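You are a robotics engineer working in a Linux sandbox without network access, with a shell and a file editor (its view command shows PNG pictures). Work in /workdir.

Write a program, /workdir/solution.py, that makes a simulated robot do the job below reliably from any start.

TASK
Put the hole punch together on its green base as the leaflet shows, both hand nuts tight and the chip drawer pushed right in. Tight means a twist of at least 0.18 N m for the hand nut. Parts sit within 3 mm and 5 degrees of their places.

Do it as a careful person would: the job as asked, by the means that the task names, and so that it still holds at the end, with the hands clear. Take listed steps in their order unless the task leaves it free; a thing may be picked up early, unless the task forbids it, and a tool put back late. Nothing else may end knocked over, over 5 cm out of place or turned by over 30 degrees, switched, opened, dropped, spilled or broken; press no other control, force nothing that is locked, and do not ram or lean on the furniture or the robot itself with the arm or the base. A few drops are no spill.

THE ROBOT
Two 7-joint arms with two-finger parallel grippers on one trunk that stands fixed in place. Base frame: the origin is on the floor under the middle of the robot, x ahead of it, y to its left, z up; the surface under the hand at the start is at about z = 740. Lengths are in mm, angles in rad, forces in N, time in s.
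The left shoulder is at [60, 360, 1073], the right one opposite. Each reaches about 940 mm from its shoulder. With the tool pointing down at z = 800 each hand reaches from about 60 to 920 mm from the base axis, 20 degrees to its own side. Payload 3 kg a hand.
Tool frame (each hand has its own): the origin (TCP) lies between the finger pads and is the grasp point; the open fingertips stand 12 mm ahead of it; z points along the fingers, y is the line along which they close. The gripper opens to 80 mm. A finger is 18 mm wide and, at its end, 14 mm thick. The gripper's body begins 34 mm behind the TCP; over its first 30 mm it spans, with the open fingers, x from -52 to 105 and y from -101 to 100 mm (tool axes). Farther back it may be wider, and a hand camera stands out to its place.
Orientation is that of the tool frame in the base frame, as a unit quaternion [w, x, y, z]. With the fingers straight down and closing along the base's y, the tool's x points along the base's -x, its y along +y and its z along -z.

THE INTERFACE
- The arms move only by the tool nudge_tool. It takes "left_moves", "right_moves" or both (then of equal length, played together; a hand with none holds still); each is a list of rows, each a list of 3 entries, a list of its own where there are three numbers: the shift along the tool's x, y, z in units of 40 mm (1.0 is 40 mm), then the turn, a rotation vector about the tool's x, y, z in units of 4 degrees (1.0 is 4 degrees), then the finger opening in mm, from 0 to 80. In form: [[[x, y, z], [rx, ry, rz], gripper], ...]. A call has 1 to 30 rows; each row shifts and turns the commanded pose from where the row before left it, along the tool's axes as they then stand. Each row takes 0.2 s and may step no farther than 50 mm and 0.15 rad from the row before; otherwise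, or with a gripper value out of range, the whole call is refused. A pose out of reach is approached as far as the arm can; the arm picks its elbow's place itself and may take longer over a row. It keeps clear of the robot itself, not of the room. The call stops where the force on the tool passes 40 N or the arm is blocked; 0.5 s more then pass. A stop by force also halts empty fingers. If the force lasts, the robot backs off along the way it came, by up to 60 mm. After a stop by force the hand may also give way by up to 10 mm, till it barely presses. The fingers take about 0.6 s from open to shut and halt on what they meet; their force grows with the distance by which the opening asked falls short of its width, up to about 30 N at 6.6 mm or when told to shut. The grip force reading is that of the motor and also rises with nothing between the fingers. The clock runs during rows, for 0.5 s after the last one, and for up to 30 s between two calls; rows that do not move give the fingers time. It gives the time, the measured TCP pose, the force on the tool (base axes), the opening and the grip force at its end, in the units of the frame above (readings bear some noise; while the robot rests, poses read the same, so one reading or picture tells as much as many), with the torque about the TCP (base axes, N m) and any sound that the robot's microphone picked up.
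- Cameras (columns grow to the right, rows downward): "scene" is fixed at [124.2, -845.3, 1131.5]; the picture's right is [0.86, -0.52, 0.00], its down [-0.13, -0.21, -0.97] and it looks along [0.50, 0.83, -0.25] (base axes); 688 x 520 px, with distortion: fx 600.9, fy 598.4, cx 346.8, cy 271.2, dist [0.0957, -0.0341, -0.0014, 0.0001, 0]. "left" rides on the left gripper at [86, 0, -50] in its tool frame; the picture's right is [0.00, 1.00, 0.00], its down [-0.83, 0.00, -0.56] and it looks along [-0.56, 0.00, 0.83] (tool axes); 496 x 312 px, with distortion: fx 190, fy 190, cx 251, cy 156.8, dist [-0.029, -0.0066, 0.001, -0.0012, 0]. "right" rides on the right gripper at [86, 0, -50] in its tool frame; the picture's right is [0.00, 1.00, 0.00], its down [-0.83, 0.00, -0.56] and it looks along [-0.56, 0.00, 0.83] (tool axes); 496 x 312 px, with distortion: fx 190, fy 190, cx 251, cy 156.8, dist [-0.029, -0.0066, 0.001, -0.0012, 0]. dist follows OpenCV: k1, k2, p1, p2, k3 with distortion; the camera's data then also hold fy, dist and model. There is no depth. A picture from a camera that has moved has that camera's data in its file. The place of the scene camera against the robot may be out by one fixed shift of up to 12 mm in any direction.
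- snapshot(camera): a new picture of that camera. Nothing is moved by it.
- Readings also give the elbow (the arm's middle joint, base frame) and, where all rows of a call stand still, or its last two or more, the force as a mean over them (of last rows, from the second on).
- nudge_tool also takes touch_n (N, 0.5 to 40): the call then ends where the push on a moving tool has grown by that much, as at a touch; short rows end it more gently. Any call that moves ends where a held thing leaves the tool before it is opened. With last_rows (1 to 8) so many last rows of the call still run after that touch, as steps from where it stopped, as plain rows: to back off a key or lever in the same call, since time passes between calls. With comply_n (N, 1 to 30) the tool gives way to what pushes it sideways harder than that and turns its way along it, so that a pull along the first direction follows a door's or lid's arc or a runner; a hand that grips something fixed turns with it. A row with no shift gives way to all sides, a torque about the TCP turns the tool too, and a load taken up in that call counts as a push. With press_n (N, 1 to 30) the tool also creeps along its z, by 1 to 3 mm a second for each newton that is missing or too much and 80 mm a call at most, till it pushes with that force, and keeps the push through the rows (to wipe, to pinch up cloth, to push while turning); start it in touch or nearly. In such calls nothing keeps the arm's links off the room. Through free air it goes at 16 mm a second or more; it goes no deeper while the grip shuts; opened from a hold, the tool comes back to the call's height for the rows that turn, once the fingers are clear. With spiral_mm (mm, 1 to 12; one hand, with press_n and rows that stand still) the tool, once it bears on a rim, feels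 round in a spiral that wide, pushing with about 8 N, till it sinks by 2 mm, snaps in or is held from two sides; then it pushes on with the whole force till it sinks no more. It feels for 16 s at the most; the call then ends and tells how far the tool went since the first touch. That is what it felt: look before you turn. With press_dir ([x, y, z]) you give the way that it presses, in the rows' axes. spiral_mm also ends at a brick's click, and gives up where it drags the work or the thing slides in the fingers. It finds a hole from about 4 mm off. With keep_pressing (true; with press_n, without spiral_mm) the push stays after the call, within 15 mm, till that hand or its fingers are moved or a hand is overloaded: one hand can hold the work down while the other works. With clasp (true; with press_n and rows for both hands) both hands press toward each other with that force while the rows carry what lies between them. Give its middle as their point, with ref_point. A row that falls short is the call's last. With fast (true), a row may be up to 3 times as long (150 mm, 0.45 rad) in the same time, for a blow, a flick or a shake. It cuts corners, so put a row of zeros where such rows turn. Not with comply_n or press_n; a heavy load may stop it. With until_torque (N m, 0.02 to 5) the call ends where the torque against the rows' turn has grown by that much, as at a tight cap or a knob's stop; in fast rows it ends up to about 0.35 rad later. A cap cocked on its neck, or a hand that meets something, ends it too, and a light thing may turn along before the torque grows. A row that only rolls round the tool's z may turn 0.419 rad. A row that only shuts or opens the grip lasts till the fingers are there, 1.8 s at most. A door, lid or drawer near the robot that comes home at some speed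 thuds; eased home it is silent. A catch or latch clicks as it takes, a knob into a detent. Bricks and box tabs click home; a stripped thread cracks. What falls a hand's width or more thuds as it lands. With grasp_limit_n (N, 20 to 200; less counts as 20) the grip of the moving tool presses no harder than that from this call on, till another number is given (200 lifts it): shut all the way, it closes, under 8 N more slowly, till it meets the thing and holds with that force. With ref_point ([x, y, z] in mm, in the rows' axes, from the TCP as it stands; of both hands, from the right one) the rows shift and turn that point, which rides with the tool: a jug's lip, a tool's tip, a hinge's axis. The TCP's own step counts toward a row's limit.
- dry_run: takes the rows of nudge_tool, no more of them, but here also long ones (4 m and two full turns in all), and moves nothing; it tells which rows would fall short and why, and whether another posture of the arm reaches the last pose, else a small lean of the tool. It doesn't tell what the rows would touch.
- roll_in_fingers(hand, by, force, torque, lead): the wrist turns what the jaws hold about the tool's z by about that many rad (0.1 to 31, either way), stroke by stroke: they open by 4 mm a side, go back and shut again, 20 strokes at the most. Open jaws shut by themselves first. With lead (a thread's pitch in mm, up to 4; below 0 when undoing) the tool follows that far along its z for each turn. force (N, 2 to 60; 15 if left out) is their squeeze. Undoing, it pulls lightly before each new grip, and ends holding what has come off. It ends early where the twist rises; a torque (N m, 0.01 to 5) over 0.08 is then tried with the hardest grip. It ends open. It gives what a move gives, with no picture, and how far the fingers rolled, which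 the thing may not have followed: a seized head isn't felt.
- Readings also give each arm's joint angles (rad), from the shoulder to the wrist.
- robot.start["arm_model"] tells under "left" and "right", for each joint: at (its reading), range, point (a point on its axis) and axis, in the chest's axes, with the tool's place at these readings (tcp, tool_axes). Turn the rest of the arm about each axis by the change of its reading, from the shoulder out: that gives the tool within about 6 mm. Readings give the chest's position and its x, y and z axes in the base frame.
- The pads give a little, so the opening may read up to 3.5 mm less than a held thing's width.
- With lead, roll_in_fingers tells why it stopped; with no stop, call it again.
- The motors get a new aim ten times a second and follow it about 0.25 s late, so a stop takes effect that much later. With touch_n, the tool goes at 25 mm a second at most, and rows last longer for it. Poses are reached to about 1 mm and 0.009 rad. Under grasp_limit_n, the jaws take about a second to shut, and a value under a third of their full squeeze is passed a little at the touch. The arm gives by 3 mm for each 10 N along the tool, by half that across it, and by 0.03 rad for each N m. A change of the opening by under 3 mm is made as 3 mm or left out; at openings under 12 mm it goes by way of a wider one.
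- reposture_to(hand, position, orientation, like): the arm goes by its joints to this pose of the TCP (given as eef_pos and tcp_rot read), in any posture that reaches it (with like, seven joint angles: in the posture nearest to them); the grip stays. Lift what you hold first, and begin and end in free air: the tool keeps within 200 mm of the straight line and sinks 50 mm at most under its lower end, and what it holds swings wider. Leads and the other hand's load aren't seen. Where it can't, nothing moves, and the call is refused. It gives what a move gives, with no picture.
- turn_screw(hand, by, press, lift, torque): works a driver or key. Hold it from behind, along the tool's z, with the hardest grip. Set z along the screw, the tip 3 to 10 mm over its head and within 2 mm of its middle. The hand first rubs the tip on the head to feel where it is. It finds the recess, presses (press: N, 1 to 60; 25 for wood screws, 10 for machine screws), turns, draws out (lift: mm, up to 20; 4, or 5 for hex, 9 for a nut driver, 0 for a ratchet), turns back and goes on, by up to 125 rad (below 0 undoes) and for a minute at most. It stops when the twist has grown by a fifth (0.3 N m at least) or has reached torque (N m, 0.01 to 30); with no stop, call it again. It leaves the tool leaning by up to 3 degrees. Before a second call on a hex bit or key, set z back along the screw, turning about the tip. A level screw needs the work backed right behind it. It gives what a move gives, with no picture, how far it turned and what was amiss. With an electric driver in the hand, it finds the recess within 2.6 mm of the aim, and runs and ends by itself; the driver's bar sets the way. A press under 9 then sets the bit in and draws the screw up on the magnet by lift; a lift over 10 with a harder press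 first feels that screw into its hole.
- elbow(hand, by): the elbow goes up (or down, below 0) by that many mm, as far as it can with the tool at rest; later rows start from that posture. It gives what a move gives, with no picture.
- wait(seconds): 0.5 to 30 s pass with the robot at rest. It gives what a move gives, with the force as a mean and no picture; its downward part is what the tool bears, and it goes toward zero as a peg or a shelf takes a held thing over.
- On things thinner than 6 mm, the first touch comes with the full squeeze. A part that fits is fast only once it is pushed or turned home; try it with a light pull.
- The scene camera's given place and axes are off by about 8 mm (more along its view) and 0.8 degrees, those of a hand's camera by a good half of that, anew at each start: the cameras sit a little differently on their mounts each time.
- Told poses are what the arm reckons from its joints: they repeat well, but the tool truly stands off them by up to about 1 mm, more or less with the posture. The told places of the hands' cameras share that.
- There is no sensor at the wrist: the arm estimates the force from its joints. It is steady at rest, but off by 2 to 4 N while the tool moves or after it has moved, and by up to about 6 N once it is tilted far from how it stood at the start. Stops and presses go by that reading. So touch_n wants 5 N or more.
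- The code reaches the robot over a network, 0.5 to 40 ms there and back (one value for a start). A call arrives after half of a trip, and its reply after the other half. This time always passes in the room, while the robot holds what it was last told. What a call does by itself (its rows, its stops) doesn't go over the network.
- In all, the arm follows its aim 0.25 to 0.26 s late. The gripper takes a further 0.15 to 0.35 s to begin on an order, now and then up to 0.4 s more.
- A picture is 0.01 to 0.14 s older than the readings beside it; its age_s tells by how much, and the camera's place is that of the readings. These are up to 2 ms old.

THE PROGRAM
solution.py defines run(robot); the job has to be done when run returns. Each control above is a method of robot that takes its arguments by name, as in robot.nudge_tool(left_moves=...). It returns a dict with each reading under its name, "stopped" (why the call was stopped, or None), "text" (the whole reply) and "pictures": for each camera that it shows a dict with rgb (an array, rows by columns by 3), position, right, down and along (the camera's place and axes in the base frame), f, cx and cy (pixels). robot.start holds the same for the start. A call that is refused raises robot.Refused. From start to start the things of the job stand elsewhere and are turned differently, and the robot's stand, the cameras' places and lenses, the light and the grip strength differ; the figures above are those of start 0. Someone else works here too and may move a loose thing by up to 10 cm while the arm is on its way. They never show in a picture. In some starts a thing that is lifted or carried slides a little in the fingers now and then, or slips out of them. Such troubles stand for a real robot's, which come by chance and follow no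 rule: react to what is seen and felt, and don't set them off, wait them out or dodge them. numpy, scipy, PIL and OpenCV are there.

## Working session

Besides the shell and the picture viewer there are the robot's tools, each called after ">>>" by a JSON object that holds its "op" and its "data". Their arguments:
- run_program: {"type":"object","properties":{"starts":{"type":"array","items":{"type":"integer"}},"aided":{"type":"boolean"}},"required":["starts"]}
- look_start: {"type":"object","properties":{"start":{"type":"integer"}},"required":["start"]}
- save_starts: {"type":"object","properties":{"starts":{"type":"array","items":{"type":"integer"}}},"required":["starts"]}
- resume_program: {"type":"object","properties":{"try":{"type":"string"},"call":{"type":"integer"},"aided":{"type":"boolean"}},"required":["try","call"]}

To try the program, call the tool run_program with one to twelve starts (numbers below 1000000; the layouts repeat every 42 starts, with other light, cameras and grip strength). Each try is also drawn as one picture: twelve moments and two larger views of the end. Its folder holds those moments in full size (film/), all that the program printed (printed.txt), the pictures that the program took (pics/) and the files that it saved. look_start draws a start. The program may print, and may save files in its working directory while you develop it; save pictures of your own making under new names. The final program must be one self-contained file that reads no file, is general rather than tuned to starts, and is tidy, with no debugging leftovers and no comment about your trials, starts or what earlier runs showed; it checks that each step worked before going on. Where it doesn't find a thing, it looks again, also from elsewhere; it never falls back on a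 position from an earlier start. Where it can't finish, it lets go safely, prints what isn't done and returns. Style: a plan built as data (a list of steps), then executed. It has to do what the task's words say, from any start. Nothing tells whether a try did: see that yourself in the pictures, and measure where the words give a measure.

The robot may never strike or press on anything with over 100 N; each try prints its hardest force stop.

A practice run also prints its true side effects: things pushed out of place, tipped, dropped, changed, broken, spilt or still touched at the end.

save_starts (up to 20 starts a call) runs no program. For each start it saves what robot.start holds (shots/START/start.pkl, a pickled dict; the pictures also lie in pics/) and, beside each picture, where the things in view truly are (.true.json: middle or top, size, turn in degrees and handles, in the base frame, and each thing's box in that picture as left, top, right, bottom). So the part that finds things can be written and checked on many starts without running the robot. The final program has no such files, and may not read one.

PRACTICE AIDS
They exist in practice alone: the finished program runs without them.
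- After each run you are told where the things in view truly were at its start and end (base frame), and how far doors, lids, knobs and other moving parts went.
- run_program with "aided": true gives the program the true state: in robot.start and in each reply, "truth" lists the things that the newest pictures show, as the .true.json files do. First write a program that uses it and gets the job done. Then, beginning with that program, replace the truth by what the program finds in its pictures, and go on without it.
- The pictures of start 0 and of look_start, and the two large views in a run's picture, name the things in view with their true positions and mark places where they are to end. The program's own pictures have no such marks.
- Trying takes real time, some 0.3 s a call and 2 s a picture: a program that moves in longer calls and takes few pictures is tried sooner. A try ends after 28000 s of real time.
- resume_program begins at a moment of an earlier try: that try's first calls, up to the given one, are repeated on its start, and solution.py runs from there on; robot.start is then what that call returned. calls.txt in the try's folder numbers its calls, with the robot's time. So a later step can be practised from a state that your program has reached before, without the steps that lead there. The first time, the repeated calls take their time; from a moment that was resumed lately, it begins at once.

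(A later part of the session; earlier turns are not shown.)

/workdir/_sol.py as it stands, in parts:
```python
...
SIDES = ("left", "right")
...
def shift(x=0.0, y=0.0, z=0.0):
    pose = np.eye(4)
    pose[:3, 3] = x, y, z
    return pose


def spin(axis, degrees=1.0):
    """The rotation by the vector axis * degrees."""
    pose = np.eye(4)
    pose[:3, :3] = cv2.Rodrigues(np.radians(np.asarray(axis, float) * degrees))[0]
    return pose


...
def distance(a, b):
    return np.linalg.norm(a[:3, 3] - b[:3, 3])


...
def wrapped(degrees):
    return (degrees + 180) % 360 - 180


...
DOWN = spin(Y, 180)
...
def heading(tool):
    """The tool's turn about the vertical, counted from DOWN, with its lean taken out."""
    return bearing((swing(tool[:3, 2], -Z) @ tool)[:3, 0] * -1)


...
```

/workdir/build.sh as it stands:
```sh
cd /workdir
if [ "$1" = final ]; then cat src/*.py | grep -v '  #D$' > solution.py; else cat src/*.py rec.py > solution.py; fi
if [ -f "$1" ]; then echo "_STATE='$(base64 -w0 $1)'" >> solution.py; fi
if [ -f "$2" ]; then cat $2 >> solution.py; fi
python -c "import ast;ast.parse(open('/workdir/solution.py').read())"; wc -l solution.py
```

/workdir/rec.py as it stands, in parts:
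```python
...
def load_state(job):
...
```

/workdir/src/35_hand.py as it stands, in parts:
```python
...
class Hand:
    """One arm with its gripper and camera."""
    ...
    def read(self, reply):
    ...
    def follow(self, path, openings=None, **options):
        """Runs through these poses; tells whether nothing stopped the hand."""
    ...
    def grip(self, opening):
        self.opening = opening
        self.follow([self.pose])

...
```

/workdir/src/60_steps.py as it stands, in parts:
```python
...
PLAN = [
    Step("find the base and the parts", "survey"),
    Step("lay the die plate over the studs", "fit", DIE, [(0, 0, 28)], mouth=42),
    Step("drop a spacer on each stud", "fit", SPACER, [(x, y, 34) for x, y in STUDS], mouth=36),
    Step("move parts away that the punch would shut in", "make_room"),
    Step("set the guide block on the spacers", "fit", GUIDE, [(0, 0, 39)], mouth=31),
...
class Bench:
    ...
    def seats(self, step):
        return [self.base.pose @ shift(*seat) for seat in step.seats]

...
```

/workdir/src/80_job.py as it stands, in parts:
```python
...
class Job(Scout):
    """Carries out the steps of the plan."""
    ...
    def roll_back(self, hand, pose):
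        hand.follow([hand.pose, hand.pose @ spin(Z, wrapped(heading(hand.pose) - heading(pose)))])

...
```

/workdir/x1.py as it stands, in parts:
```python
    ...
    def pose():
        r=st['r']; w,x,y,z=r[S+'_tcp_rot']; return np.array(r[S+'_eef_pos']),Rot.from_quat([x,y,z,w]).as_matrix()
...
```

```bash
cd /workdir && sed -n 8,40p src/80_job.py; cat dev.py vis.py look.py nt.sh; ls runs | tail -30
```

```text
class Job(Scout):
    """Carries out the steps of the plan."""

    def take(self, thing, way):
        """Grips a thing. Gives it as it sits in the tool's frame, or None if that didn't work."""
        hand, hold, others = way.take.hand, way.hold, self.without(thing)
        hand.opening = way.take.opening
        seen = self.travel(hand, shift(z=HOVER) @ way.take.tool, way.take.joints) and self.refit(way.thing, [hand.look()], others)
        if not seen or np.linalg.norm(seen.middle - thing.middle) > 5:
            return self.look_around(thing.middle)
        seen = squared(seen)
        tool = seen.pose @ hold.tool
        self.replace(thing, seen)
        if distance(tool, way.take.tool) > 1 and not stances([hand], shift(z=0.5) @ tool[None], hold.width, Relief(others)):
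            return note("  no longer clear")  #D
            return None
        hand.follow([shift(z=24) @ tool] * 2)
        hand.follow([shift(z=height) @ tool for height in (22, 15, 8, 3, 0, 0)], touch_n=TOUCH)
        note("  at grip", hand.pose[:3, 3] - tool[:3, 3], hand.stopped)  #D
        if distance(hand.pose, tool) < 2.5:
            before = hand.pose
            hand.grip(0)
            note("  width", hand.width, hand.force)  #D
            if hold.width - 5 < hand.width < hold.width + 4 or hold.use == "lift" and hand.width > 2:
                self.replace(seen, None)
                slip = apply(inverse(tool), before[:3, 3]) * [1, 0, 1]
                return Thing(thing.kind, shift(*-slip) @ inverse(hold.tool))
            hand.grip(way.take.opening)
        hand.rise(HOVER)
        return self.look_around(thing.middle)

    def in_hand(self, load, view):
import glob,pickle,numpy as np,cv2,time,types
np.set_printoptions(precision=2,suppress=True,linewidth=220)
def load(upto='99'):
    m=types.ModuleType('sol'); import sys; sys.modules['sol']=m
    src=''.join(open(f).read() for f in sorted(glob.glob('/workdir/src/*.py')) if f.split('/')[-1][:2]<=upto)
    open('/workdir/_sol.py','w').write(src)
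    m.note=lambda *a:None; m.truth=lambda *a:None
    exec(compile(src,'/workdir/_sol.py','exec'),m.__dict__); return m
def tile(ims,cols,out,s=1):
    ims=[cv2.resize(np.ascontiguousarray(i if i.ndim==3 else np.dstack([i]*3)),None,fx=s,fy=s,interpolation=cv2.INTER_CUBIC if s>1 else cv2.INTER_AREA) for i in ims]
    h=max(i.shape[0] for i in ims)+2; w=max(i.shape[1] for i in ims)+2
    W=np.zeros((h*((len(ims)+cols-1)//cols),w*cols,3),np.uint8)
    for k,i in enumerate(ims): W[h*(k//cols):h*(k//cols)+i.shape[0],w*(k%cols):w*(k%cols)+i.shape[1]]=i
    cv2.imwrite(out,W[...,::-1])
def readlog(d):
    L=pickle.load(open(d+'/log.pkl','rb'))
    for n,k,r in L:
        for p in r.get('pictures',{}).values(): p['rgb']=cv2.imdecode(p['rgb'],1)
    return L
def pics(L): return [(k['camera'],r['pictures'][k['camera']],r) for n,k,r in L if n=='snapshot']
import dev,glob,numpy as np,cv2,pickle,time,sys
from truth import things
S=dev.load()
class R: pass
def survey(s,d=None):
    L=dev.readlog(d or glob.glob(f'runs/*_start{4200+s}')[0]); r=R(); r.start=L[0][2]
    H={k:S.Hand(r,k) for k in S.SIDES}; V=[]
    for c,p,rep in dev.pics(L):
        V.append(S.View(p,H[c]))
    for k,h in H.items():
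        h.table_tint=S.commonest(np.concatenate([S.tints(v.rgb[:200:4,::4]).reshape(-1,3) for v in V if v.hand is h]),[.02,.02,.3])
    return H,V,L
def draw(v,things,sc=2,others=(),mask=True,crop=None):
    im=cv2.resize(np.clip(v.rgb*(170/np.exp(v.hand.table_tint[2])),0,255).astype(np.uint8),None,fx=sc,fy=sc,interpolation=cv2.INTER_CUBIC)
    if mask:
        for c in cv2.findContours(cv2.resize((v.open_pixels()>.5).astype(np.uint8),None,fx=sc,fy=sc,interpolation=0),1,1)[0]: cv2.drawContours(im,[c],0,(0,255,255),1)
    A=[]
    for t in things:
        o=S.Outline(v,t.kind,t.pose,S.solids_of([x for x in [*things,*others] if x is not t]),2)
        if not len(o.points): continue
        g,w=o.pull(np.zeros(len(o.points)),.6); A.append(o.anchors)
        for a,ww in zip(o.anchors,w):
            x,y=np.round((a+.5)*sc-.5).astype(int); im[max(y-1,0):y+1,max(x-1,0):x+1]=(0,255,0) if ww>.25 else (255,0,255)
    if crop:
        c=(v.project(things[0].middle)*sc).astype(int); im=cv2.getRectSubPix(im,(crop,crop),(float(c[0]),float(c[1])))
    return im
CAL=pickle.load(open('/workdir/cal4.pkl','rb'))
def calibrated(s):
    H,V,L=survey(s)
    for k in H: H[k].offset,H[k].mount=CAL[s][1][k]
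    return H,V,L,S.Thing(S.BASE,CAL[s][2])
def truths(L,s=None):
    out=[]
    for t in [t for n,k,r in L for t in r.get('truth',[])]+(things(s) if s is not None else []):
        if not any(o['name']==t['name'] and np.linalg.norm(np.subtract(o['centre'],t['centre']))<4 for o in out): out.append(t)
    return out
TR=pickle.load(open('/workdir/truth.pkl','rb'))
KN={'die plate':S.DIE,'guide block':S.GUIDE,'brass spacer':S.SPACER,'return spring':S.SPRING,'punch pin':S.PIN,'press bar':S.BAR,'chip drawer':S.DRAWER,'hand nut':S.NUT}
def true_thing(t):
    k=KN[t['name']]; R=S.spin(S.Z,t['yaw'])
    if t['tilt']>60: R=R@S.spin(S.X,t['tilt'])
    th=S.Thing(k,S.shift(*t['centre'])@R@S.shift(*-k.middle)); return th
def true_things(s,T=None):
    T=[true_thing(t) for t in (T or TR[s]) if t['name'] in KN]
    a,b=sorted([t for t in T if t.kind is S.SPACER],key=lambda t:t.pose[0,3])
    board=S.Thing(S.BOARD,S.shift(*b.pose[:2,3],740)@S.spin(S.Z,S.bearing(b.pose[:3,0])+90)@S.shift(22,46,0))
    d=[t for t in T if t.kind is S.DIE][0]; rest=S.Thing(S.REST,d.pose@S.shift(0,38,-8))
    return T+[board,rest]
def best_views(V,t,others,n=4):
    sc=[]
    for v in V:
        p=S.apply(t.pose,t.kind.points[::max(1,len(t.kind.points)//40)]); e=v.camera[:3,3]
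        sc.append((v.shows(v.project(p))&~S.solids_of(others).crossed(p,e)).mean()**2/np.linalg.norm(t.middle-e))
    return [V[i] for i in np.argsort(sc)[::-1][:n] if sc[i]>0]
KIND={k.name:k for k in (S.BASE,S.BOARD,S.DIE,S.GUIDE,S.REST,S.BAR,S.DRAWER,S.NUT,S.SPACER,S.SPRING,S.PIN)}
def scene(s): return [S.Thing(KIND.get(n) or S.Kind(n,so,pitch=30),p) for n,p,so in pickle.load(open(f'/workdir/scenes/{s}.pkl','rb'))]
import sys,os,dev,numpy as np,cv2
if os.path.exists('v/a.png'): os.remove('v/a.png')
ims=[]
for a in sys.argv[1:]:
    if a in 'zf': mode=a; continue
    if '_' in a: L=dev.readlog('runs/'+a); continue
    i=int(a)
    while L[i][0]!='snapshot': i-=1
    n,k,r=L[i]; p=r['pictures'][k['camera']]['rgb']
    if mode=='z': p=cv2.resize(p[90:230,181:321],None,fx=2.5,fy=2.5,interpolation=cv2.INTER_CUBIC)
    else: p=p.copy()
    cv2.putText(p,str(i),(4,16),0,.6,(255,0,255),2); ims.append(p)
dev.tile(ims,4 if mode=='z' else 3,'v/a.png')
# nt.sh RUN from to [grep -v pattern]
awk -v a=$2 -v b=$3 '$1>=a && $1<=b' runs/$1/notes.txt | grep -vE "stroke|reposture${4:+|$4}" | sed 's/array//g; s/  */ /g' | cut -c1-150
022_start4222
022_start4223
023_start4224
023_start4225
023_start4226
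023_start4227
023_start4228
023_start4229
023_start4230
023_start4231
023_start4232
023_start4233
023_start4234
023_start4235
024_start4236
024_start4237
024_start4238
024_start4239
024_start4240
024_start4241
025_start0
025_start22
026_start22
027_start22
028_start1
028_start11
028_start14
028_start17
028_start22
028_start5
```

```bash
cd /workdir && ls runs/028_start22 | head -50; cat runs/028_start22/printed.txt | head; grep -v "stroke\|off\|correction" runs/028_start22/notes.txt | cut -c1-170 | head -170
```

```text
cal.pkl
calls.txt
film
film.png
log.pkl
notes.txt
pics
printed.txt
solution.py
state_0.pkl
state_102.pkl
state_115.pkl
state_129.pkl
state_143.pkl
state_159.pkl
state_309.pkl
state_327.pkl
state_34.pkl
state_343.pkl
state_371.pkl
state_395.pkl
state_421.pkl
state_435.pkl
state_449.pkl
state_46.pkl
state_465.pkl
state_484.pkl
state_500.pkl
state_523.pkl
state_537.pkl
state_555.pkl
state_60.pkl
state_78.pkl
0 STEP find the base and the parts
34 base [579.2 100.4 740. ] -89.95920427941573 0.5525522090055686
34   found board 1 (array([ 579., -115.,  754.]), 0.28)
34   found die plate 1 (array([474., 266., 751.]), 0.4)
34   found guide block 1 (array([676., 371., 775.]), 0.27)
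34   found slat rest 1 (array([489., 301., 744.]), 0.39)
34   found press bar 1 (array([670.,  60., 759.]), 0.26)
34   found chip drawer 1 (array([ 610., -267.,  748.]), 0.51)
34   found hand nut 2 (array([ 725., -186.,  748.]), 0.4) (array([ 601., -160.,  756.]), 0.22)
34   found spacer 2 (array([ 557., -161.,  759.]), 0.3) (array([ 514., -160.,  759.]), 0.28)
34   found spring 4 (array([ 413., -150.,  753.]), 0.57) (array([345.,  32., 753.]), 0.51) (array([ 369., -195.,  753.]), 0.5) (array([ 723., -368.,  753.]), 0.4)
34   found pin 4 (array([447.,  52., 745.]), 0.34) (array([714., -76., 745.]), 0.34) (array([647., 199., 745.]), 0.3) (array([ 497., -261.,  745.]), 0.27)
34 STEP lay the die plate over the studs
34 MOVE die plate fit left [474.2 265.8 750.9] -> [579.2 100.4 768. ] w 44 56.0 cost 0 1 0
36   refit die plate 0.45 [474.1 265.9 751.1] [-0.   0.1  0.2] tilt 0
38   at grip [ 0.5 -0.3  0.1] None
39   width 43.9 [-0.8 -0.3  0.9]
42   in hand 0.69 [-0.5 -0.   0.9] [ 0.5  0.2 -0. ]
42   TRUE [581.0, 100.0, 817.0] est [579.7 100.3 817.1] yaw -90.0 tilt 0
43   insert 0 42.6 of 41.8 [ -0.5  -1.  -42.6] [ 0.1 -0.1 -3.2] 
46   refit die plate 0.65 [579.5  99.9 770.5] [ 0.3 -0.5 -0.5] tilt 0
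46   TRUE [580.0, 100.0, 771.0] est [579.2 100.4 771. ] yaw -90.0 tilt 0
46 STEP drop a spacer on each stud
46 MOVE spacer fit right [ 557.4 -160.6  758.6] -> [591.3  22.4 774. ] w 20 32.0 cost 0 1 0
50   refit spacer 0.40 [ 557.3 -160.5  758.5] [-0.1  0.1 -0.1] tilt 0
52   at grip [ 0.3 -0.2 -0.4] None
53   width 18.1 [-0.8 -0.2 -0.2]
56   in hand 0.62 [ 0.2 -0.1  0.3] [-0.2 -0.   0.1]
56   TRUE [592.0, 23.0, 816.0] est [590.7  23.1 815.7] yaw -82.0 tilt 0
57   insert 0 35.1 of 35.8 [  0.5  -0.5 -35.1] [-0.8 -0.6 -1.1] 
60   refit spacer 0.37 [591.6  22.5 776.8] [0.4 0.1 0.3] tilt 1
60   TRUE [592.0, 22.0, 776.0] est [591.3  22.4 776.5] yaw -82.0 tilt 0
60 MOVE spacer fit left [ 513.5 -160.5  758.5] -> [591.2 178.4 774. ] w 20 32.0 cost 0 2 0
65   refit spacer 0.38 [ 513.1 -160.7  758.5] [-0.4 -0.2 -0. ] tilt 0
67   at grip [ 0.1 -0.6  0.3] None
68   width 19.2 [1.3 0.6 0.5]
72   in hand 0.55 [0.6 0.1 1. ] [-0.2  0.1  0.1]
74   in hand 0.54 [0.6 0.  1. ] [-0.2  0.1  0.1]
74   TRUE [592.0, 178.0, 817.0] est [590.8 178.  816.9] yaw -165.0 tilt 0
75   insert 0 36.6 of 35.8 [  0.1  -0.8 -36.6] [-0.8  1.   1.1] 
78   refit spacer 0.60 [591.5 178.3 776. ] [ 0.4 -0.1 -0.5] tilt 0
78   TRUE [592.0, 177.0, 776.0] est [591.2 178.4 776.5] yaw -165.0 tilt 0
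78 STEP move parts away that the punch would shut in
78 MOVE pin lift right [714.  -76.2 745.4] -> [429.3 -74.1 742.8] w 14 26.0 cost 0 1 0
81   refit pin 0.44 [715.9 -76.  745.3] [ 1.8  0.2 -0. ] tilt 84
83   at grip [-0.6  0.1  1. ] None
84   width 12.9 [-1.9 -1.1  2.3]
90   refit pin 0.40 [424.2 -49.1 745.3] [-5.2 -0.2  0.3] tilt 84
90   TRUE [425.0, -51.0, 745.0] est [424.2 -49.1 745.3] yaw 179.0 tilt 84
90 MOVE pin lift left [647.2 199.3 745.3] -> [354.3 -50.4 742.8] w 6 18.0 cost 2 1 0
93   refit pin 0.32 [647.5 199.5 745.3] [ 0.4  0.2 -0. ] tilt 84
95   at grip [-0.4  0.2 -0.6] None
96   width 4.8 [0.1 0.2 0.3]
102   refit pin 0.38 [354.3 -75.  745.3] [ 0.   0.6 -1.5] tilt 84
102   TRUE [355.0, -76.0, 745.0] est [354.3 -75.  745.3] yaw 1.0 tilt 84
102 STEP set the guide block on the spacers
102 MOVE guide block fit left [676.5 370.8 774.9] -> [579.2 100.4 779. ] w 44 56.0 cost 0 0 0
104   refit guide block 0.36 [676.7 371.  775. ] [0.3 0.2 0.1] tilt 0
106   at grip [ 0.  -0.8  2.5] None
107 look_around [676.5 370.8 774.9]
107 reposture left [ 0.3  0.6 -0.4  1.9  0.4  0.6 -3.2] [-0.   0.4  0.   2.  -0.   0.6 -0. ]
115   refit guide block 0.34 [676.9 371.  775.1] [0.1 0.  0.1] tilt 0
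115 MOVE guide block fit left [676.9 371.  775.1] -> [579.2 100.4 779. ] w 44 56.0 cost 0 0 0
117   refit guide block 0.36 [676.8 370.8 775. ] [-0.  -0.2 -0.1] tilt 0
119   at grip [-0.2  0.9  2.3] stopped in row 6 (left hand): the force on the tool changed by as much as was asked; the commanded pose now lies on the row's line, as far 
120   width 43.9 [-0.3  0.2 -0.4]
123   in hand 0.51 [-0.3  0.1  0.5] [-0.4  0.6 -0.1]
125   in hand 0.54 [-0.4  0.1  0.6] [-0.4  0.5 -0.1]
125   TRUE [580.0, 100.0, 849.0] est [579.2 100.3 849.3] yaw -90.0 tilt 0
126   insert 0 35.7 of 35.0 [ -0.   -1.6 -35.7] [ 0.2  0.6 -4.3] 
129   refit guide block 0.40 [577.9  99.4 814. ] [-1.3 -1.   0. ] tilt 2
129   TRUE [579.0, 99.0, 814.0] est [579.2 100.4 814. ] yaw -90.0 tilt 2
129 STEP start a hand nut on each stud
129 MOVE hand nut fit right [ 724.7 -186.1  747.9] -> [591.3  22.4 804. ] w 30 42.0 cost 0 0 0
130 travel True None [ 380.4  480.6 1076.9] [ 380.  480. 1080.]
133   refit hand nut 0.33 [ 725.1 -186.1  748. ] [0.4 0.1 0.1] tilt 0
135   at grip [-0.5 -0.7 -0. ] None
136   width 28.2 [-1.  -0.3 -1.5]
139   in hand 0.40 [ 0.2 -0.   0.3] [-0.1 -0.1  0.1]
139   TRUE [591.0, 23.0, 823.0] est [590.5  23.1 822.5] yaw -8.0 tilt 0
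140   insert 0 10.2 of 10.0 [  1.1  -0.8 -10.2] [ 1.4 -1.4 -0.4] 
143   refit hand nut 0.34 [591.3  22.2 812.2] [ 0.  -0.2  0.2] tilt 1
143   TRUE [592.0, 22.0, 812.0] est [591.3  22.4 812. ] yaw -7.0 tilt 0
143 MOVE hand nut fit left [ 601.4 -160.5  756. ] -> [591.2 178.4 804. ] w 30 42.0 cost 0 1 0
147 travel True None [ 604.9 -157.9  804.9] [ 601.4 -160.5  808. ]
148   refit hand nut 0.25 [ 601.4 -160.5  756. ] [ 0.1 -0.   0. ] tilt 0
150   at grip [ 0.1 -0.1  0.8] None
151   width 29.1 [-0.8  0.5  0.9]
155   in hand 0.35 [ 0.4 -0.   0.4] [ 0.1  0.1 -0. ]
155   TRUE [592.0, 178.0, 822.0] est [590.7 178.4 821.7] yaw 179.0 tilt 0
156   insert 0 9.8 of 10.0 [ 0.6 -0.9 -9.8] [0.  0.7 1.3] the force on the tool changed by as much as was asked; the c
159   refit hand nut 0.35 [591.1 177.8 812.7] [-0.  -0.6  0.7] tilt 1
159   TRUE [592.0, 178.0, 812.0] est [591.2 178.4 812. ] yaw 178.0 tilt 0
159 STEP turn both hand nuts tight
205   TRUE [592.0, 178.0, 806.0] est [591.2 178.4 805. ] yaw 82.0 tilt 0
208   TRUE [592.0, 178.0, 806.0] est [591.2 178.4 805. ] yaw -8.0 tilt 0
211   TRUE [592.0, 178.0, 805.0] est [591.2 178.4 805. ] yaw -98.0 tilt 0
214   TRUE [592.0, 178.0, 805.0] est [591.2 178.4 805. ] yaw -180.0 tilt 0
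217   TRUE [592.0, 178.0, 805.0] est [591.2 178.4 805. ] yaw 170.0 tilt 0
220   TRUE [592.0, 178.0, 805.0] est [591.2 178.4 805. ] yaw 165.0 tilt 0
268   TRUE [592.0, 22.0, 806.0] est [591.3  22.4 805. ] yaw -100.0 tilt 0
271   TRUE [592.0, 22.0, 806.0] est [591.3  22.4 805. ] yaw 170.0 tilt 0
274   TRUE [592.0, 22.0, 805.0] est [591.3  22.4 805. ] yaw 80.0 tilt 0
277   TRUE [592.0, 22.0, 805.0] est [591.3  22.4 805. ] yaw 80.0 tilt 0
280   TRUE [592.0, 22.0, 805.0] est [591.3  22.4 805. ] yaw -7.0 tilt 0
283   TRUE [592.0, 22.0, 805.0] est [591.3  22.4 805. ] yaw -18.0 tilt 0
286   TRUE [592.0, 22.0, 805.0] est [591.3  22.4 805. ] yaw -18.0 tilt 0
289   TRUE [592.0, 22.0, 805.0] est [591.3  22.4 805. ] yaw -19.0 tilt 0
292   TRUE [592.0, 22.0, 805.0] est [591.3  22.4 805. ] yaw -19.0 tilt 0
295   TRUE [592.0, 22.0, 805.0] est [591.3  22.4 805. ] yaw -20.0 tilt 0
298   TRUE [592.0, 22.0, 805.0] est [591.3  22.4 805. ] yaw -20.0 tilt 0
301   TRUE [592.0, 22.0, 805.0] est [591.3  22.4 805. ] yaw -20.0 tilt 0
304   TRUE [592.0, 22.0, 805.0] est [591.3  22.4 805. ] yaw -20.0 tilt 0
307   TRUE [592.0, 22.0, 805.0] est [591.3  22.4 805. ] yaw -20.0 tilt 0
309 STEP stand a spring in each counterbore
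309 MOVE spring fit right [ 723.5 -367.8  753. ] -> [569.2  84.4 793. ] w 12 24.0 cost 0 0 0
313   refit spring 0.65 [ 723.3 -367.2  752.2] [-0.2  0.5 -0.8] tilt 4
315   at grip [-0.2  0.1 -0.6] None
316   width 11.3 [-1.  -0.7 -0.4]
319   in hand 0.35 [-0.4 -0.  -0.5] [ 0. -0. -0.]
321   in hand 0.34 [-0.2 -0.2 -0.3] [-0. -0.  0.]
323   TRUE [570.0, 83.0, 814.0] est [568.9  83.7 813.2] yaw 170.0 tilt 0
324   insert feel 10.3 of 8.0 [  1.3  -1.  -10.3] [-0.2  0.6  0.4]  it sank and bears again, or is held from two sides; the com
327   refit spring 0.35 [569.2  82.7 804.9] [-0.1 -1.6 -1.1] tilt 0
327   TRUE [570.0, 82.0, 806.0] est [569.2  84.4 806. ] yaw 158.0 tilt 0
327 MOVE spring fit left [345.5  32.5 753. ] -> [569.2 116.4 793. ] w 12 24.0 cost 0 0 0
331   refit spring 0.59 [345.5  32.7 753. ] [-0.   0.2  0. ] tilt 0
333   at grip [-0.  -0.5  0.3] None
334   width 10.7 [-0.4  0.6  0.5]
337   in hand 0.81 [-1.7  0.1  0.7] [-0.1 -4.4 -0. ]
339   in hand 0.76 [-1.5  0.1  0.5] [-0.1 -4.2 -0. ]
339   TRUE [570.0, 116.0, 814.0] est [569.5 115.6 813.7] yaw 175.0 tilt 5
340   insert feel 9.5 of 8.0 [-1.8 -0.9 -9.5] [0.9 0.8 0. ] it sank and bears again, or is held from two sides; the comm
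343   refit spring 0.66 [568.9 115.8 805.1] [-0.3 -0.6 -0.9] tilt 0
343   TRUE [569.0, 115.0, 806.0] est [569.2 116.4 806. ] yaw 173.0 tilt 0
343 MOVE spring fit right [ 413.3 -150.2  753. ] -> [569.2  52.4 793. ] w 12 24.0 cost 3 0 1
346   refit spring 0.54 [ 413.5 -150.1  753. ] [0.2 0.  0. ] tilt 0
348   at grip [-0.1  0.3  0.2] None
349   width 10.9 [-1.1 -0.1 -0.3]
352   in hand 0.64 [-0.3 -0.1 -0.4] [ 0.3 -0.  -0.2]
354   in hand 0.61 [-0.4 -0.1 -0.4] [ 0.3 -0.  -0.2]
354   TRUE [570.0, 52.0, 814.0] est [569.4  52.4 814.4] yaw 68.0 tilt 1
355   insert feel 15.2 of 8.0 [  5.    7.1 -15.2] [-4.2  0.8  7.1] 
357   in hand 0.61 [ 3.3  0.4 -0.3] [-0.2  4.4 -0.1]
359   in hand 0.56 [ 3.   0.4 -0.1] [-0.2  4.6 -0.1]
361   TRUE [569.0, 49.0, 820.0] est [570.   51.5 813.8] yaw 86.0 tilt 18
362   insert feel 13.6 of 8.0 [ -8.    5.3 -13.6] [0.6 0.4 5.9] 
364 reposture right [ 0.3  0.8  0.5  1.6 -0.5  1.1 -0.1] [ 1.1  0.5 -0.1  2.3 -0.2  0.6 -0.4]
371   refit spring 0.61 [329.3  17.8 753. ] [-0.5 -7.5 -0.5] tilt 0
371   TRUE [330.0, 17.0, 753.0] est [329.3  17.8 753. ] yaw 113.0 tilt 0
371 MOVE spring fit left [329.3  17.8 753. ] -> [569.2 148.4 793. ] w 12 24.0 cost 3 0 1
374   refit spring 0.55 [328.8  17.6 753. ] [-0.5 -0.2  0. ] tilt 0
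376   at grip [ 0.8 -0.1  0.2] None
377   width 10.4 [-1.6  0.4 -0.7]
380   in hand 0.55 [-0.2 -0.3 -0.1] [-0.6 -0.1  0.4]
382   in hand 0.59 [-0.2 -0.5 -0.2] [-0.3 -0.1  0.2]
382   TRUE [570.0, 147.0, 814.0] est [568.6 147.9 814.7] yaw 98.0 tilt 1
383   insert feel 16.1 of 8.0 [  0.7  -4.7 -16.1] [-0.6 -0.4  6.7] 
385   in hand 0.40 [-1.2  0.4 -1.5] [-0.3 -0.   0.2]
387   in hand 0.33 [-1.2  0.6 -1.5] [ 0.  -0.1 -0. ]
387   TRUE [569.0, 150.0, 820.0] est [569.6 148.1 814.3] yaw 98.0 tilt 7
388   insert feel 16.1 of 8.0 [ -2.   -0.7 -16.1] [-1.2 -0.7 12.4] 
395   refit spring 0.60 [453.6 127.8 753. ] [-0.2  2.8  0.2] tilt 0
395   TRUE [455.0, 128.0, 753.0] est [453.6 127.8 753. ] yaw -112.0 tilt 0
395 MOVE spring fit left [453.6 127.8 753. ] -> [569.2 148.4 793. ] w 12 24.0 cost 3 0 1
397   refit spring 0.55 [453.7 128.2 753. ] [ 0.2  0.4 -0. ] tilt 0
399   at grip [-0.3  0.1  0.1] None
400   width 10.9 [-1.9  0.3  0.6]
403   in hand 0.73 [-0.8 -0.1  0.1] [-0.1 -3.  -0. ]
405   in hand 0.71 [-0.9 -0.1  0.2] [-0.  -2.5 -0. ]
```

```bash
cd /workdir && ls runs/028_start14/*.pkl | xargs -n1 basename | tr '\n' ' '; grep -n "STEP\|MOVE" runs/028_start14/notes.txt | cut -c1-150; grep stroke runs/028_start14/notes.txt | sed -n '18,34p' | cut -c1-170; cat x1.py | head -40
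```

```text
cal.pkl log.pkl state_0.pkl state_118.pkl state_136.pkl state_155.pkl state_169.pkl state_323.pkl state_34.pkl state_343.pkl state_356.pkl state_377.pkl state_402.pkl state_417.pkl state_434.pkl state_459.pkl state_484.pkl state_50.pkl state_530.pkl state_66.pkl state_80.pkl 1:0 STEP find the base and the parts
13:34 STEP lay the die plate over the studs
14:34 MOVE die plate fit left [488.1 155.1 750.9] -> [579.5  -1.  768. ] w 44 56.0 cost 0 0 0
30:50 STEP drop a spacer on each stud
31:50 MOVE spacer fit right [ 531.5 -292.9  758.6] -> [591.4 -79.  774. ] w 20 32.0 cost 0 1 0
45:66 MOVE spacer fit right [ 487.7 -290.3  758.6] -> [591.5  77.  774. ] w 20 32.0 cost 0 1 0
59:80 STEP move parts away that the punch would shut in
60:80 MOVE spring lift right [ 528.1 -108.2  753. ] -> [479.4 -75.9 740. ] w 12 24.0 cost 2 1 0
66:92 MOVE spring lift right [633.2  48.3 753. ] -> [354.5  74.1 740. ] w 12 24.0 cost 2 1 0
72:104 MOVE pin lift left [691.6  95.  745.2] -> [350.6  12.  742.8] w 17 29.0 cost 3 0 0
79:118 STEP set the guide block on the spacers
80:118 MOVE guide block fit left [409.9 -30.7 775.3] -> [579.5  -1.  779. ] w 44 56.0 cost 0 0 0
96:136 STEP start a hand nut on each stud
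97:136 MOVE hand nut fit right [ 575.4 -295.3  756. ] -> [591.4 -79.  804. ] w 30 42.0 cost 0 0 0
112:155 MOVE hand nut fit right [ 777.2 -287.2  747.9] -> [591.5  77.  804. ] w 30 42.0 cost 1 0 0
126:169 STEP turn both hand nuts tight
210:323 STEP stand a spring in each counterbore
211:323 MOVE spring fit right [ 673.7 -190.4  753. ] -> [569.5  15.  793. ] w 12 24.0 cost 0 0 0
228:343 MOVE spring fit right [356.5  72.2 753. ] -> [569.5 -17.  793. ] w 12 24.0 cost 0 0 0
239:356 MOVE spring fit right [478.1 -77.2 750.4] -> [569.5 -49.  793. ] w 12 24.0 cost 3 0 1
262:377 MOVE spring fit right [ 833.2 -323.3  753. ] -> [569.5  47.  793. ] w 12 24.0 cost 3 0 1
287:402 STEP drop a pin through each spring
288:402 MOVE pin fit right [ 613.7 -265.7  753.3] -> [569.5 -49.  779. ] w 14 26.0 cost 0 0 0
302:417 MOVE pin fit left [ 356.5 -221.6  745.3] -> [569.5  47.  779. ] w 14 26.0 cost 0 1 0
317:434 MOVE pin fit left [ 420.4 -227.8  745.3] -> [569.5 -17.  779. ] w 14 26.0 cost 1 2 0
339:459 MOVE pin fit right [330.1  20.7 742.2] -> [569.5  15.  779. ] w 14 26.0 cost 3 1 0
367:520 MOVE pin fit right [754.2  54.1 766.6] -> [569.5  15.  779. ] w 14 26.0 cost 0 0 0
211   stroke 17 91 1629 28.2 [3.2 0.4 0.1] 0.16 [1.3 1.2 0. ] None
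213   stroke 18 90 1719 29.4 [3.9 2.4 1.8] -0.01 [ 1.6  1.2 -0.4] None
215   stroke 19 90 1810 28.2 [4.2 2.4 0.9] -0.06 [ 1.2  1.  -0.2] None
217   stroke 20 90 1900 29.1 [3.1 5.  1.7] -0.1 [ 1.3  0.9 -0.2] None
220   stroke 21 90 1991 28.2 [4.7 1.8 0.8] -0.01 [1.4 1.2 0.1] None
223   stroke 22 90 2081 29.1 [ 3.6  0.1 -0.4] 0.15 [ 1.7  1.2 -1. ] None
226   stroke 23 90 2170 28.2 [2.8 0.3 0.2] 0.18 [ 1.1  1.  -0.3] None
229   stroke 24 90 2260 29.1 [-1.9 -0.5  0.4] 0.22 [-0.5 -0.9  0.4] None
232   stroke 25 91 2351 29.1 [-2.2 -0.2  1.6] 0.15 [-0.3 -0.6  0.1] None
235   stroke 26 0 2351 28.2 [-1.9  0.4  1.5] -0.11 [1.1 1.1 0.3] stopped in row 3 (left hand): the torque
238   stroke 27 89 2441 29.1 [-0.2 -1.5  0.5] 0.2 [-0.1 -0.4  0.5] None
241   stroke 28 90 2530 29.1 [ 0.2 -0.3 -0.9] 0.29 [-0.4 -0.4  0.5] None
244   stroke 29 90 2621 29.1 [-2.3 -1.4  2.4] 0.15 [-0.8 -1.4  0.9] None
247   stroke 30 90 2710 29.4 [ 2.1 -1.   2.7] 0.19 [0.2 0.  0.4] None
250   stroke 31 90 2800 29.4 [-1.6 -1.5 -0.8] 0.5 [-0.1 -0.3 -0.3] None
253   stroke 32 2 2802 28.5 [ 0.7 -1.1  0. ] -0.09 [ 1.3  0.5 -0.5] stopped in row 4 (left hand): the torque
256   stroke 33 54 2856 29.1 [-1.5 -2.7  0.8] -0.24 [1.1 1.  0.3] stopped in row 10 (left hand): the torqu
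import numpy as np
from scipy.spatial.transform import Rotation as Rot
np.set_printoptions(precision=1,suppress=True,linewidth=200)
def run(robot):
    S='right'; st={'r':robot.start}
    def pose():
        r=st['r']; w,x,y,z=r[S+'_tcp_rot']; return np.array(r[S+'_eef_pos']),Rot.from_quat([x,y,z,w]).as_matrix()
    def go(ds,**k):
        p,R=pose()
        st['r']=robot.nudge_tool(**{S+'_moves':[[(R.T@np.array(d,float)/40).tolist(),[0,0,0],0] for d in ds]},**k); return st['r']
    def show(tag):
        r=robot.snapshot(camera=S)
        t=[t for t in r['truth'] if t['name']=='return spring']; p,R=pose()
        t=min(t,key=lambda t:np.linalg.norm(t['centre']-p))
        print(tag,p,t['centre'],t['tilt'],np.array(st['r'][S+'_wrist_force']),'t',st['r'].get('time'))
    print([k for k in robot.start])
    show('start')
    for off in [(0,0),(0,0),(2,0),(0,2),(-2,-2),(3,1)]:
        go([(off[0],off[1],0),(0,0,0)]); show('off %s'%(off,))
        p,R=pose()
        r=go([(0,0,0)],press_n=8,spiral_mm=4,press_dir=(R.T@[0,0,-1]).tolist())
        print('   ',r['stopped'],'|',r['text'][:300].replace('\n',' / ') if off==(2,0) else ''); show('  after')
        go([(0,0,4),(0,0,4),(0,0,0)])
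```

```bash
cd /workdir && cat > x2.py <<'E'
def _run(robot):
    job=Job([Hand(robot,s) for s in SIDES]); load_state(job)
    hand=job.hands[0]
    seat=min(job.seats(PLAN[6]),key=lambda s:distance(s,hand.pose))
    strokes = np.array([[seat @ shift(z=19) @ spin(Z, middle + side) @ DOWN for side in (45, 0, -45)] for middle in (0, 180)])
    stroke=min(strokes,key=lambda s:abs(wrapped(heading(s[2])-heading(hand.pose))))
    def yaw():
        p=hand.pose; r=robot.snapshot(camera='left'); t=min([t for t in r['truth'] if t['name']=='hand nut'],key=lambda t:np.linalg.norm(t['centre']-seat[:3,3])); return t['yaw'],t['centre'],{k:v for k,v in t.items() if k not in('name','centre','yaw','box','size')}
    print(yaw())
    for i in range(5):
        hand.opening=42.
        job.roll_back(hand,stroke[0]); hand.follow([stroke[0]]*2)
        h0=heading(hand.pose)
        r=robot.roll_in_fingers(hand='left',by=1.3,force=40,torque=0.3,lead=1.25); hand.read(r)
        print(i,'turned',round(wrapped(h0-heading(hand.pose))),hand.width,hand.torque,hand.pose[:3,3]-stroke[0][:3,3],r['stopped'],'|',[l for l in r['text'].split('\n') if not l.startswith(('left_','right_','chest'))],yaw())
    for i in range(3):
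        hand.opening=42.
        job.roll_back(hand,stroke[0]); hand.follow([stroke[0]]*2); a=hand.torque[2]
        hand.grip(0); hand.read(robot.wait(seconds=.5)); out=[a,hand.torque[2]]
        for k in range(8):
            hand.follow([hand.pose@spin(Z,3)]); hand.read(robot.wait(seconds=.5)); out.append(hand.torque[2])
        h=heading(hand.pose); y=yaw()
        hand.grip(42.); hand.read(robot.wait(seconds=.5)); 
        print(np.round(out,2).tolist(),'open',hand.torque[2],'sprang',round(wrapped(h-heading(hand.pose)),1),y)
        out=[]
        for k in range(3):
            hand.follow([hand.pose@spin(Z,3)]); hand.read(robot.wait(seconds=.5)); out.append(hand.torque[2])
        print('  free',out)
E
sh build.sh runs/028_start14/state_169.pkl x2.py
```

```text
1787 solution.py
```

>>> {"op": "resume_program", "data": {"try": "028_start14", "call": 221, "aided": true}}

```text
start 14: the program ran to its end; ended at 585 s after 109 calls; force stops 0; side effects: none; picture: runs/029_start14/film.png
truly, at the start (base frame, mm): die plate middle [489.0, 156.0, 751.0], turned 9.0 degrees; guide block middle [410.0, -30.0, 775.0], turned -109.0 degrees; brass spacer middle [488.0, -289.0, 758.0], turned -93.0 degrees; brass spacer middle [532.0, -292.0, 758.0], turned -93.0 degrees; return spring middle [528.0, -107.0, 753.0], turned 84.0 degrees; punch pin middle [357.0, -221.0, 745.0], turned 161.0 degrees; return spring middle [674.0, -190.0, 753.0], turned -111.0 degrees; punch pin middle [420.0, -227.0, 745.0], turned -96.0 degrees; return spring middle [634.0, 49.0, 753.0], turned -38.0 degrees; punch pin middle [692.0, 96.0, 745.0], turned -172.0 degrees; return spring middle [834.0, -322.0, 753.0], turned -21.0 degrees; punch pin middle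 [615.0, -266.0, 753.0], turned 43.0 degrees; press bar middle [708.0, -82.0, 759.0], turned -95.0 degrees; chip drawer middle [543.0, -440.0, 748.0], turned 58.0 degrees; hand nut middle [576.0, -294.0, 756.0], turned -93.0 degrees; hand nut middle [778.0, -286.0, 748.0], turned 4.0 degrees
truly, at the end (base frame, mm): die plate middle [580.0, 0.0, 771.0], turned -90.0 degrees; guide block middle [580.0, -1.0, 814.0], turned -90.0 degrees; brass spacer middle [592.0, 78.0, 776.0], turned 178.0 degrees; return spring middle [480.0, -76.0, 753.0], turned -97.0 degrees; punch pin middle [357.0, -221.0, 745.0], turned 161.0 degrees; return spring middle [674.0, -190.0, 753.0], turned -111.0 degrees; punch pin middle [420.0, -227.0, 745.0], turned -96.0 degrees; return spring middle [357.0, 73.0, 753.0], turned -60.0 degrees; punch pin middle [329.0, 23.0, 745.0], turned -122.0 degrees; return spring middle [834.0, -322.0, 753.0], turned -21.0 degrees; punch pin middle [615.0, -266.0, 753.0], turned 43.0 degrees; press bar middle [708.0, -82.0, 759.0], turned -95.0 degrees; chip drawer middle [543.0, -440.0, 748.0], turned 58.0 degrees; hand nut middle [592.0, -78.0, 812.0], turned 27.0 degrees; hand nut middle [592.0, 78.0, 805.0], turned 30.0 degrees; slat rest middle [483.0, 193.0, 744.0], turned 9.0 degrees
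(-134.0, [592.0, 78.0, 806.0], {'tilt': 0, 'foot_top_z': [798.0, 814.0]})
0 turned 75 45.1 [-0.1 -0.1  0. ] [ 1.6  0.6 -0.1] None | ['time: 447.3', 'fingers rolled: 1.292', 'strokes: 2'] (152.0, [592.0, 78.0, 805.0], {'tilt': 0, 'foot_top_z': [797.0, 813.0]})
1 turned 75 45.1 [-0.1 -0.3 -0. ] [ 1.5  1.  -0.2] None | ['time: 456.8', 'fingers rolled: 1.292', 'strokes: 2'] (77.0, [592.0, 78.0, 805.0], {'tilt': 0, 'foot_top_z': [797.0, 813.0]})
2 turned 24 45.1 [-0.1  0.   0.1] [ 1.1  0.6 -0.9] the twist at the wrist rose to the torque asked for | ['time: 474.3', 'fingers rolled: 0.768', 'strokes: 2', 'stopped: the twist at the wrist rose to the torque asked for'] (39.0, [592.0, 78.0, 805.0], {'tilt': 0, 'foot_top_z': [797.0, 813.0]})
3 turned 28 45.1 [ 0. -0.  0.] [0.8 1.6 0.6] the twist at the wrist rose to the torque asked for | ['time: 490.0', 'fingers rolled: 0.367', 'strokes: 2', 'stopped: the twist at the wrist rose to the torque asked for'] (33.0, [592.0, 78.0, 805.0], {'tilt': 0, 'foot_top_z': [797.0, 813.0]})
4 turned 69 44.2 [-0.1 -0.1 -0.1] [1.  0.  0.4] the twist at the wrist rose to the torque asked for | ['time: 507.7', 'fingers rolled: 1.047', 'strokes: 3', 'stopped: the twist at the wrist rose to the torque asked for'] (31.0, [592.0, 78.0, 805.0], {'tilt': 0, 'foot_top_z': [797.0, 813.0]})
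[0.16, 0.18, 0.32, 0.25, 0.28, 0.22, 0.06, 0.19, 0.18, 0.1] open -0.17 sprang 0.5 (31.0, [592.0, 78.0, 805.0], {'tilt': 0, 'foot_top_z': [797.0, 813.0]})
  free [-0.17, -0.06, -0.02]
[0.09, 0.24, 0.26, -0.02, 0.0, 0.05, 0.1, -0.04, 0.09, -0.06] open -0.05 sprang 0.0 (30.0, [592.0, 78.0, 805.0], {'tilt': 0, 'foot_top_z': [797.0, 813.0]})
  free [-0.01, -0.04, 0.13]
[0.22, 0.36, 0.48, 0.39, 0.31, 0.44, 0.17, 0.27, 0.07, -0.15] open -0.05 sprang 0.0 (30.0, [592.0, 78.0, 805.0], {'tilt': 0, 'foot_top_z': [797.0, 813.0]})
  free [-0.07, -0.04, -0.01]
```

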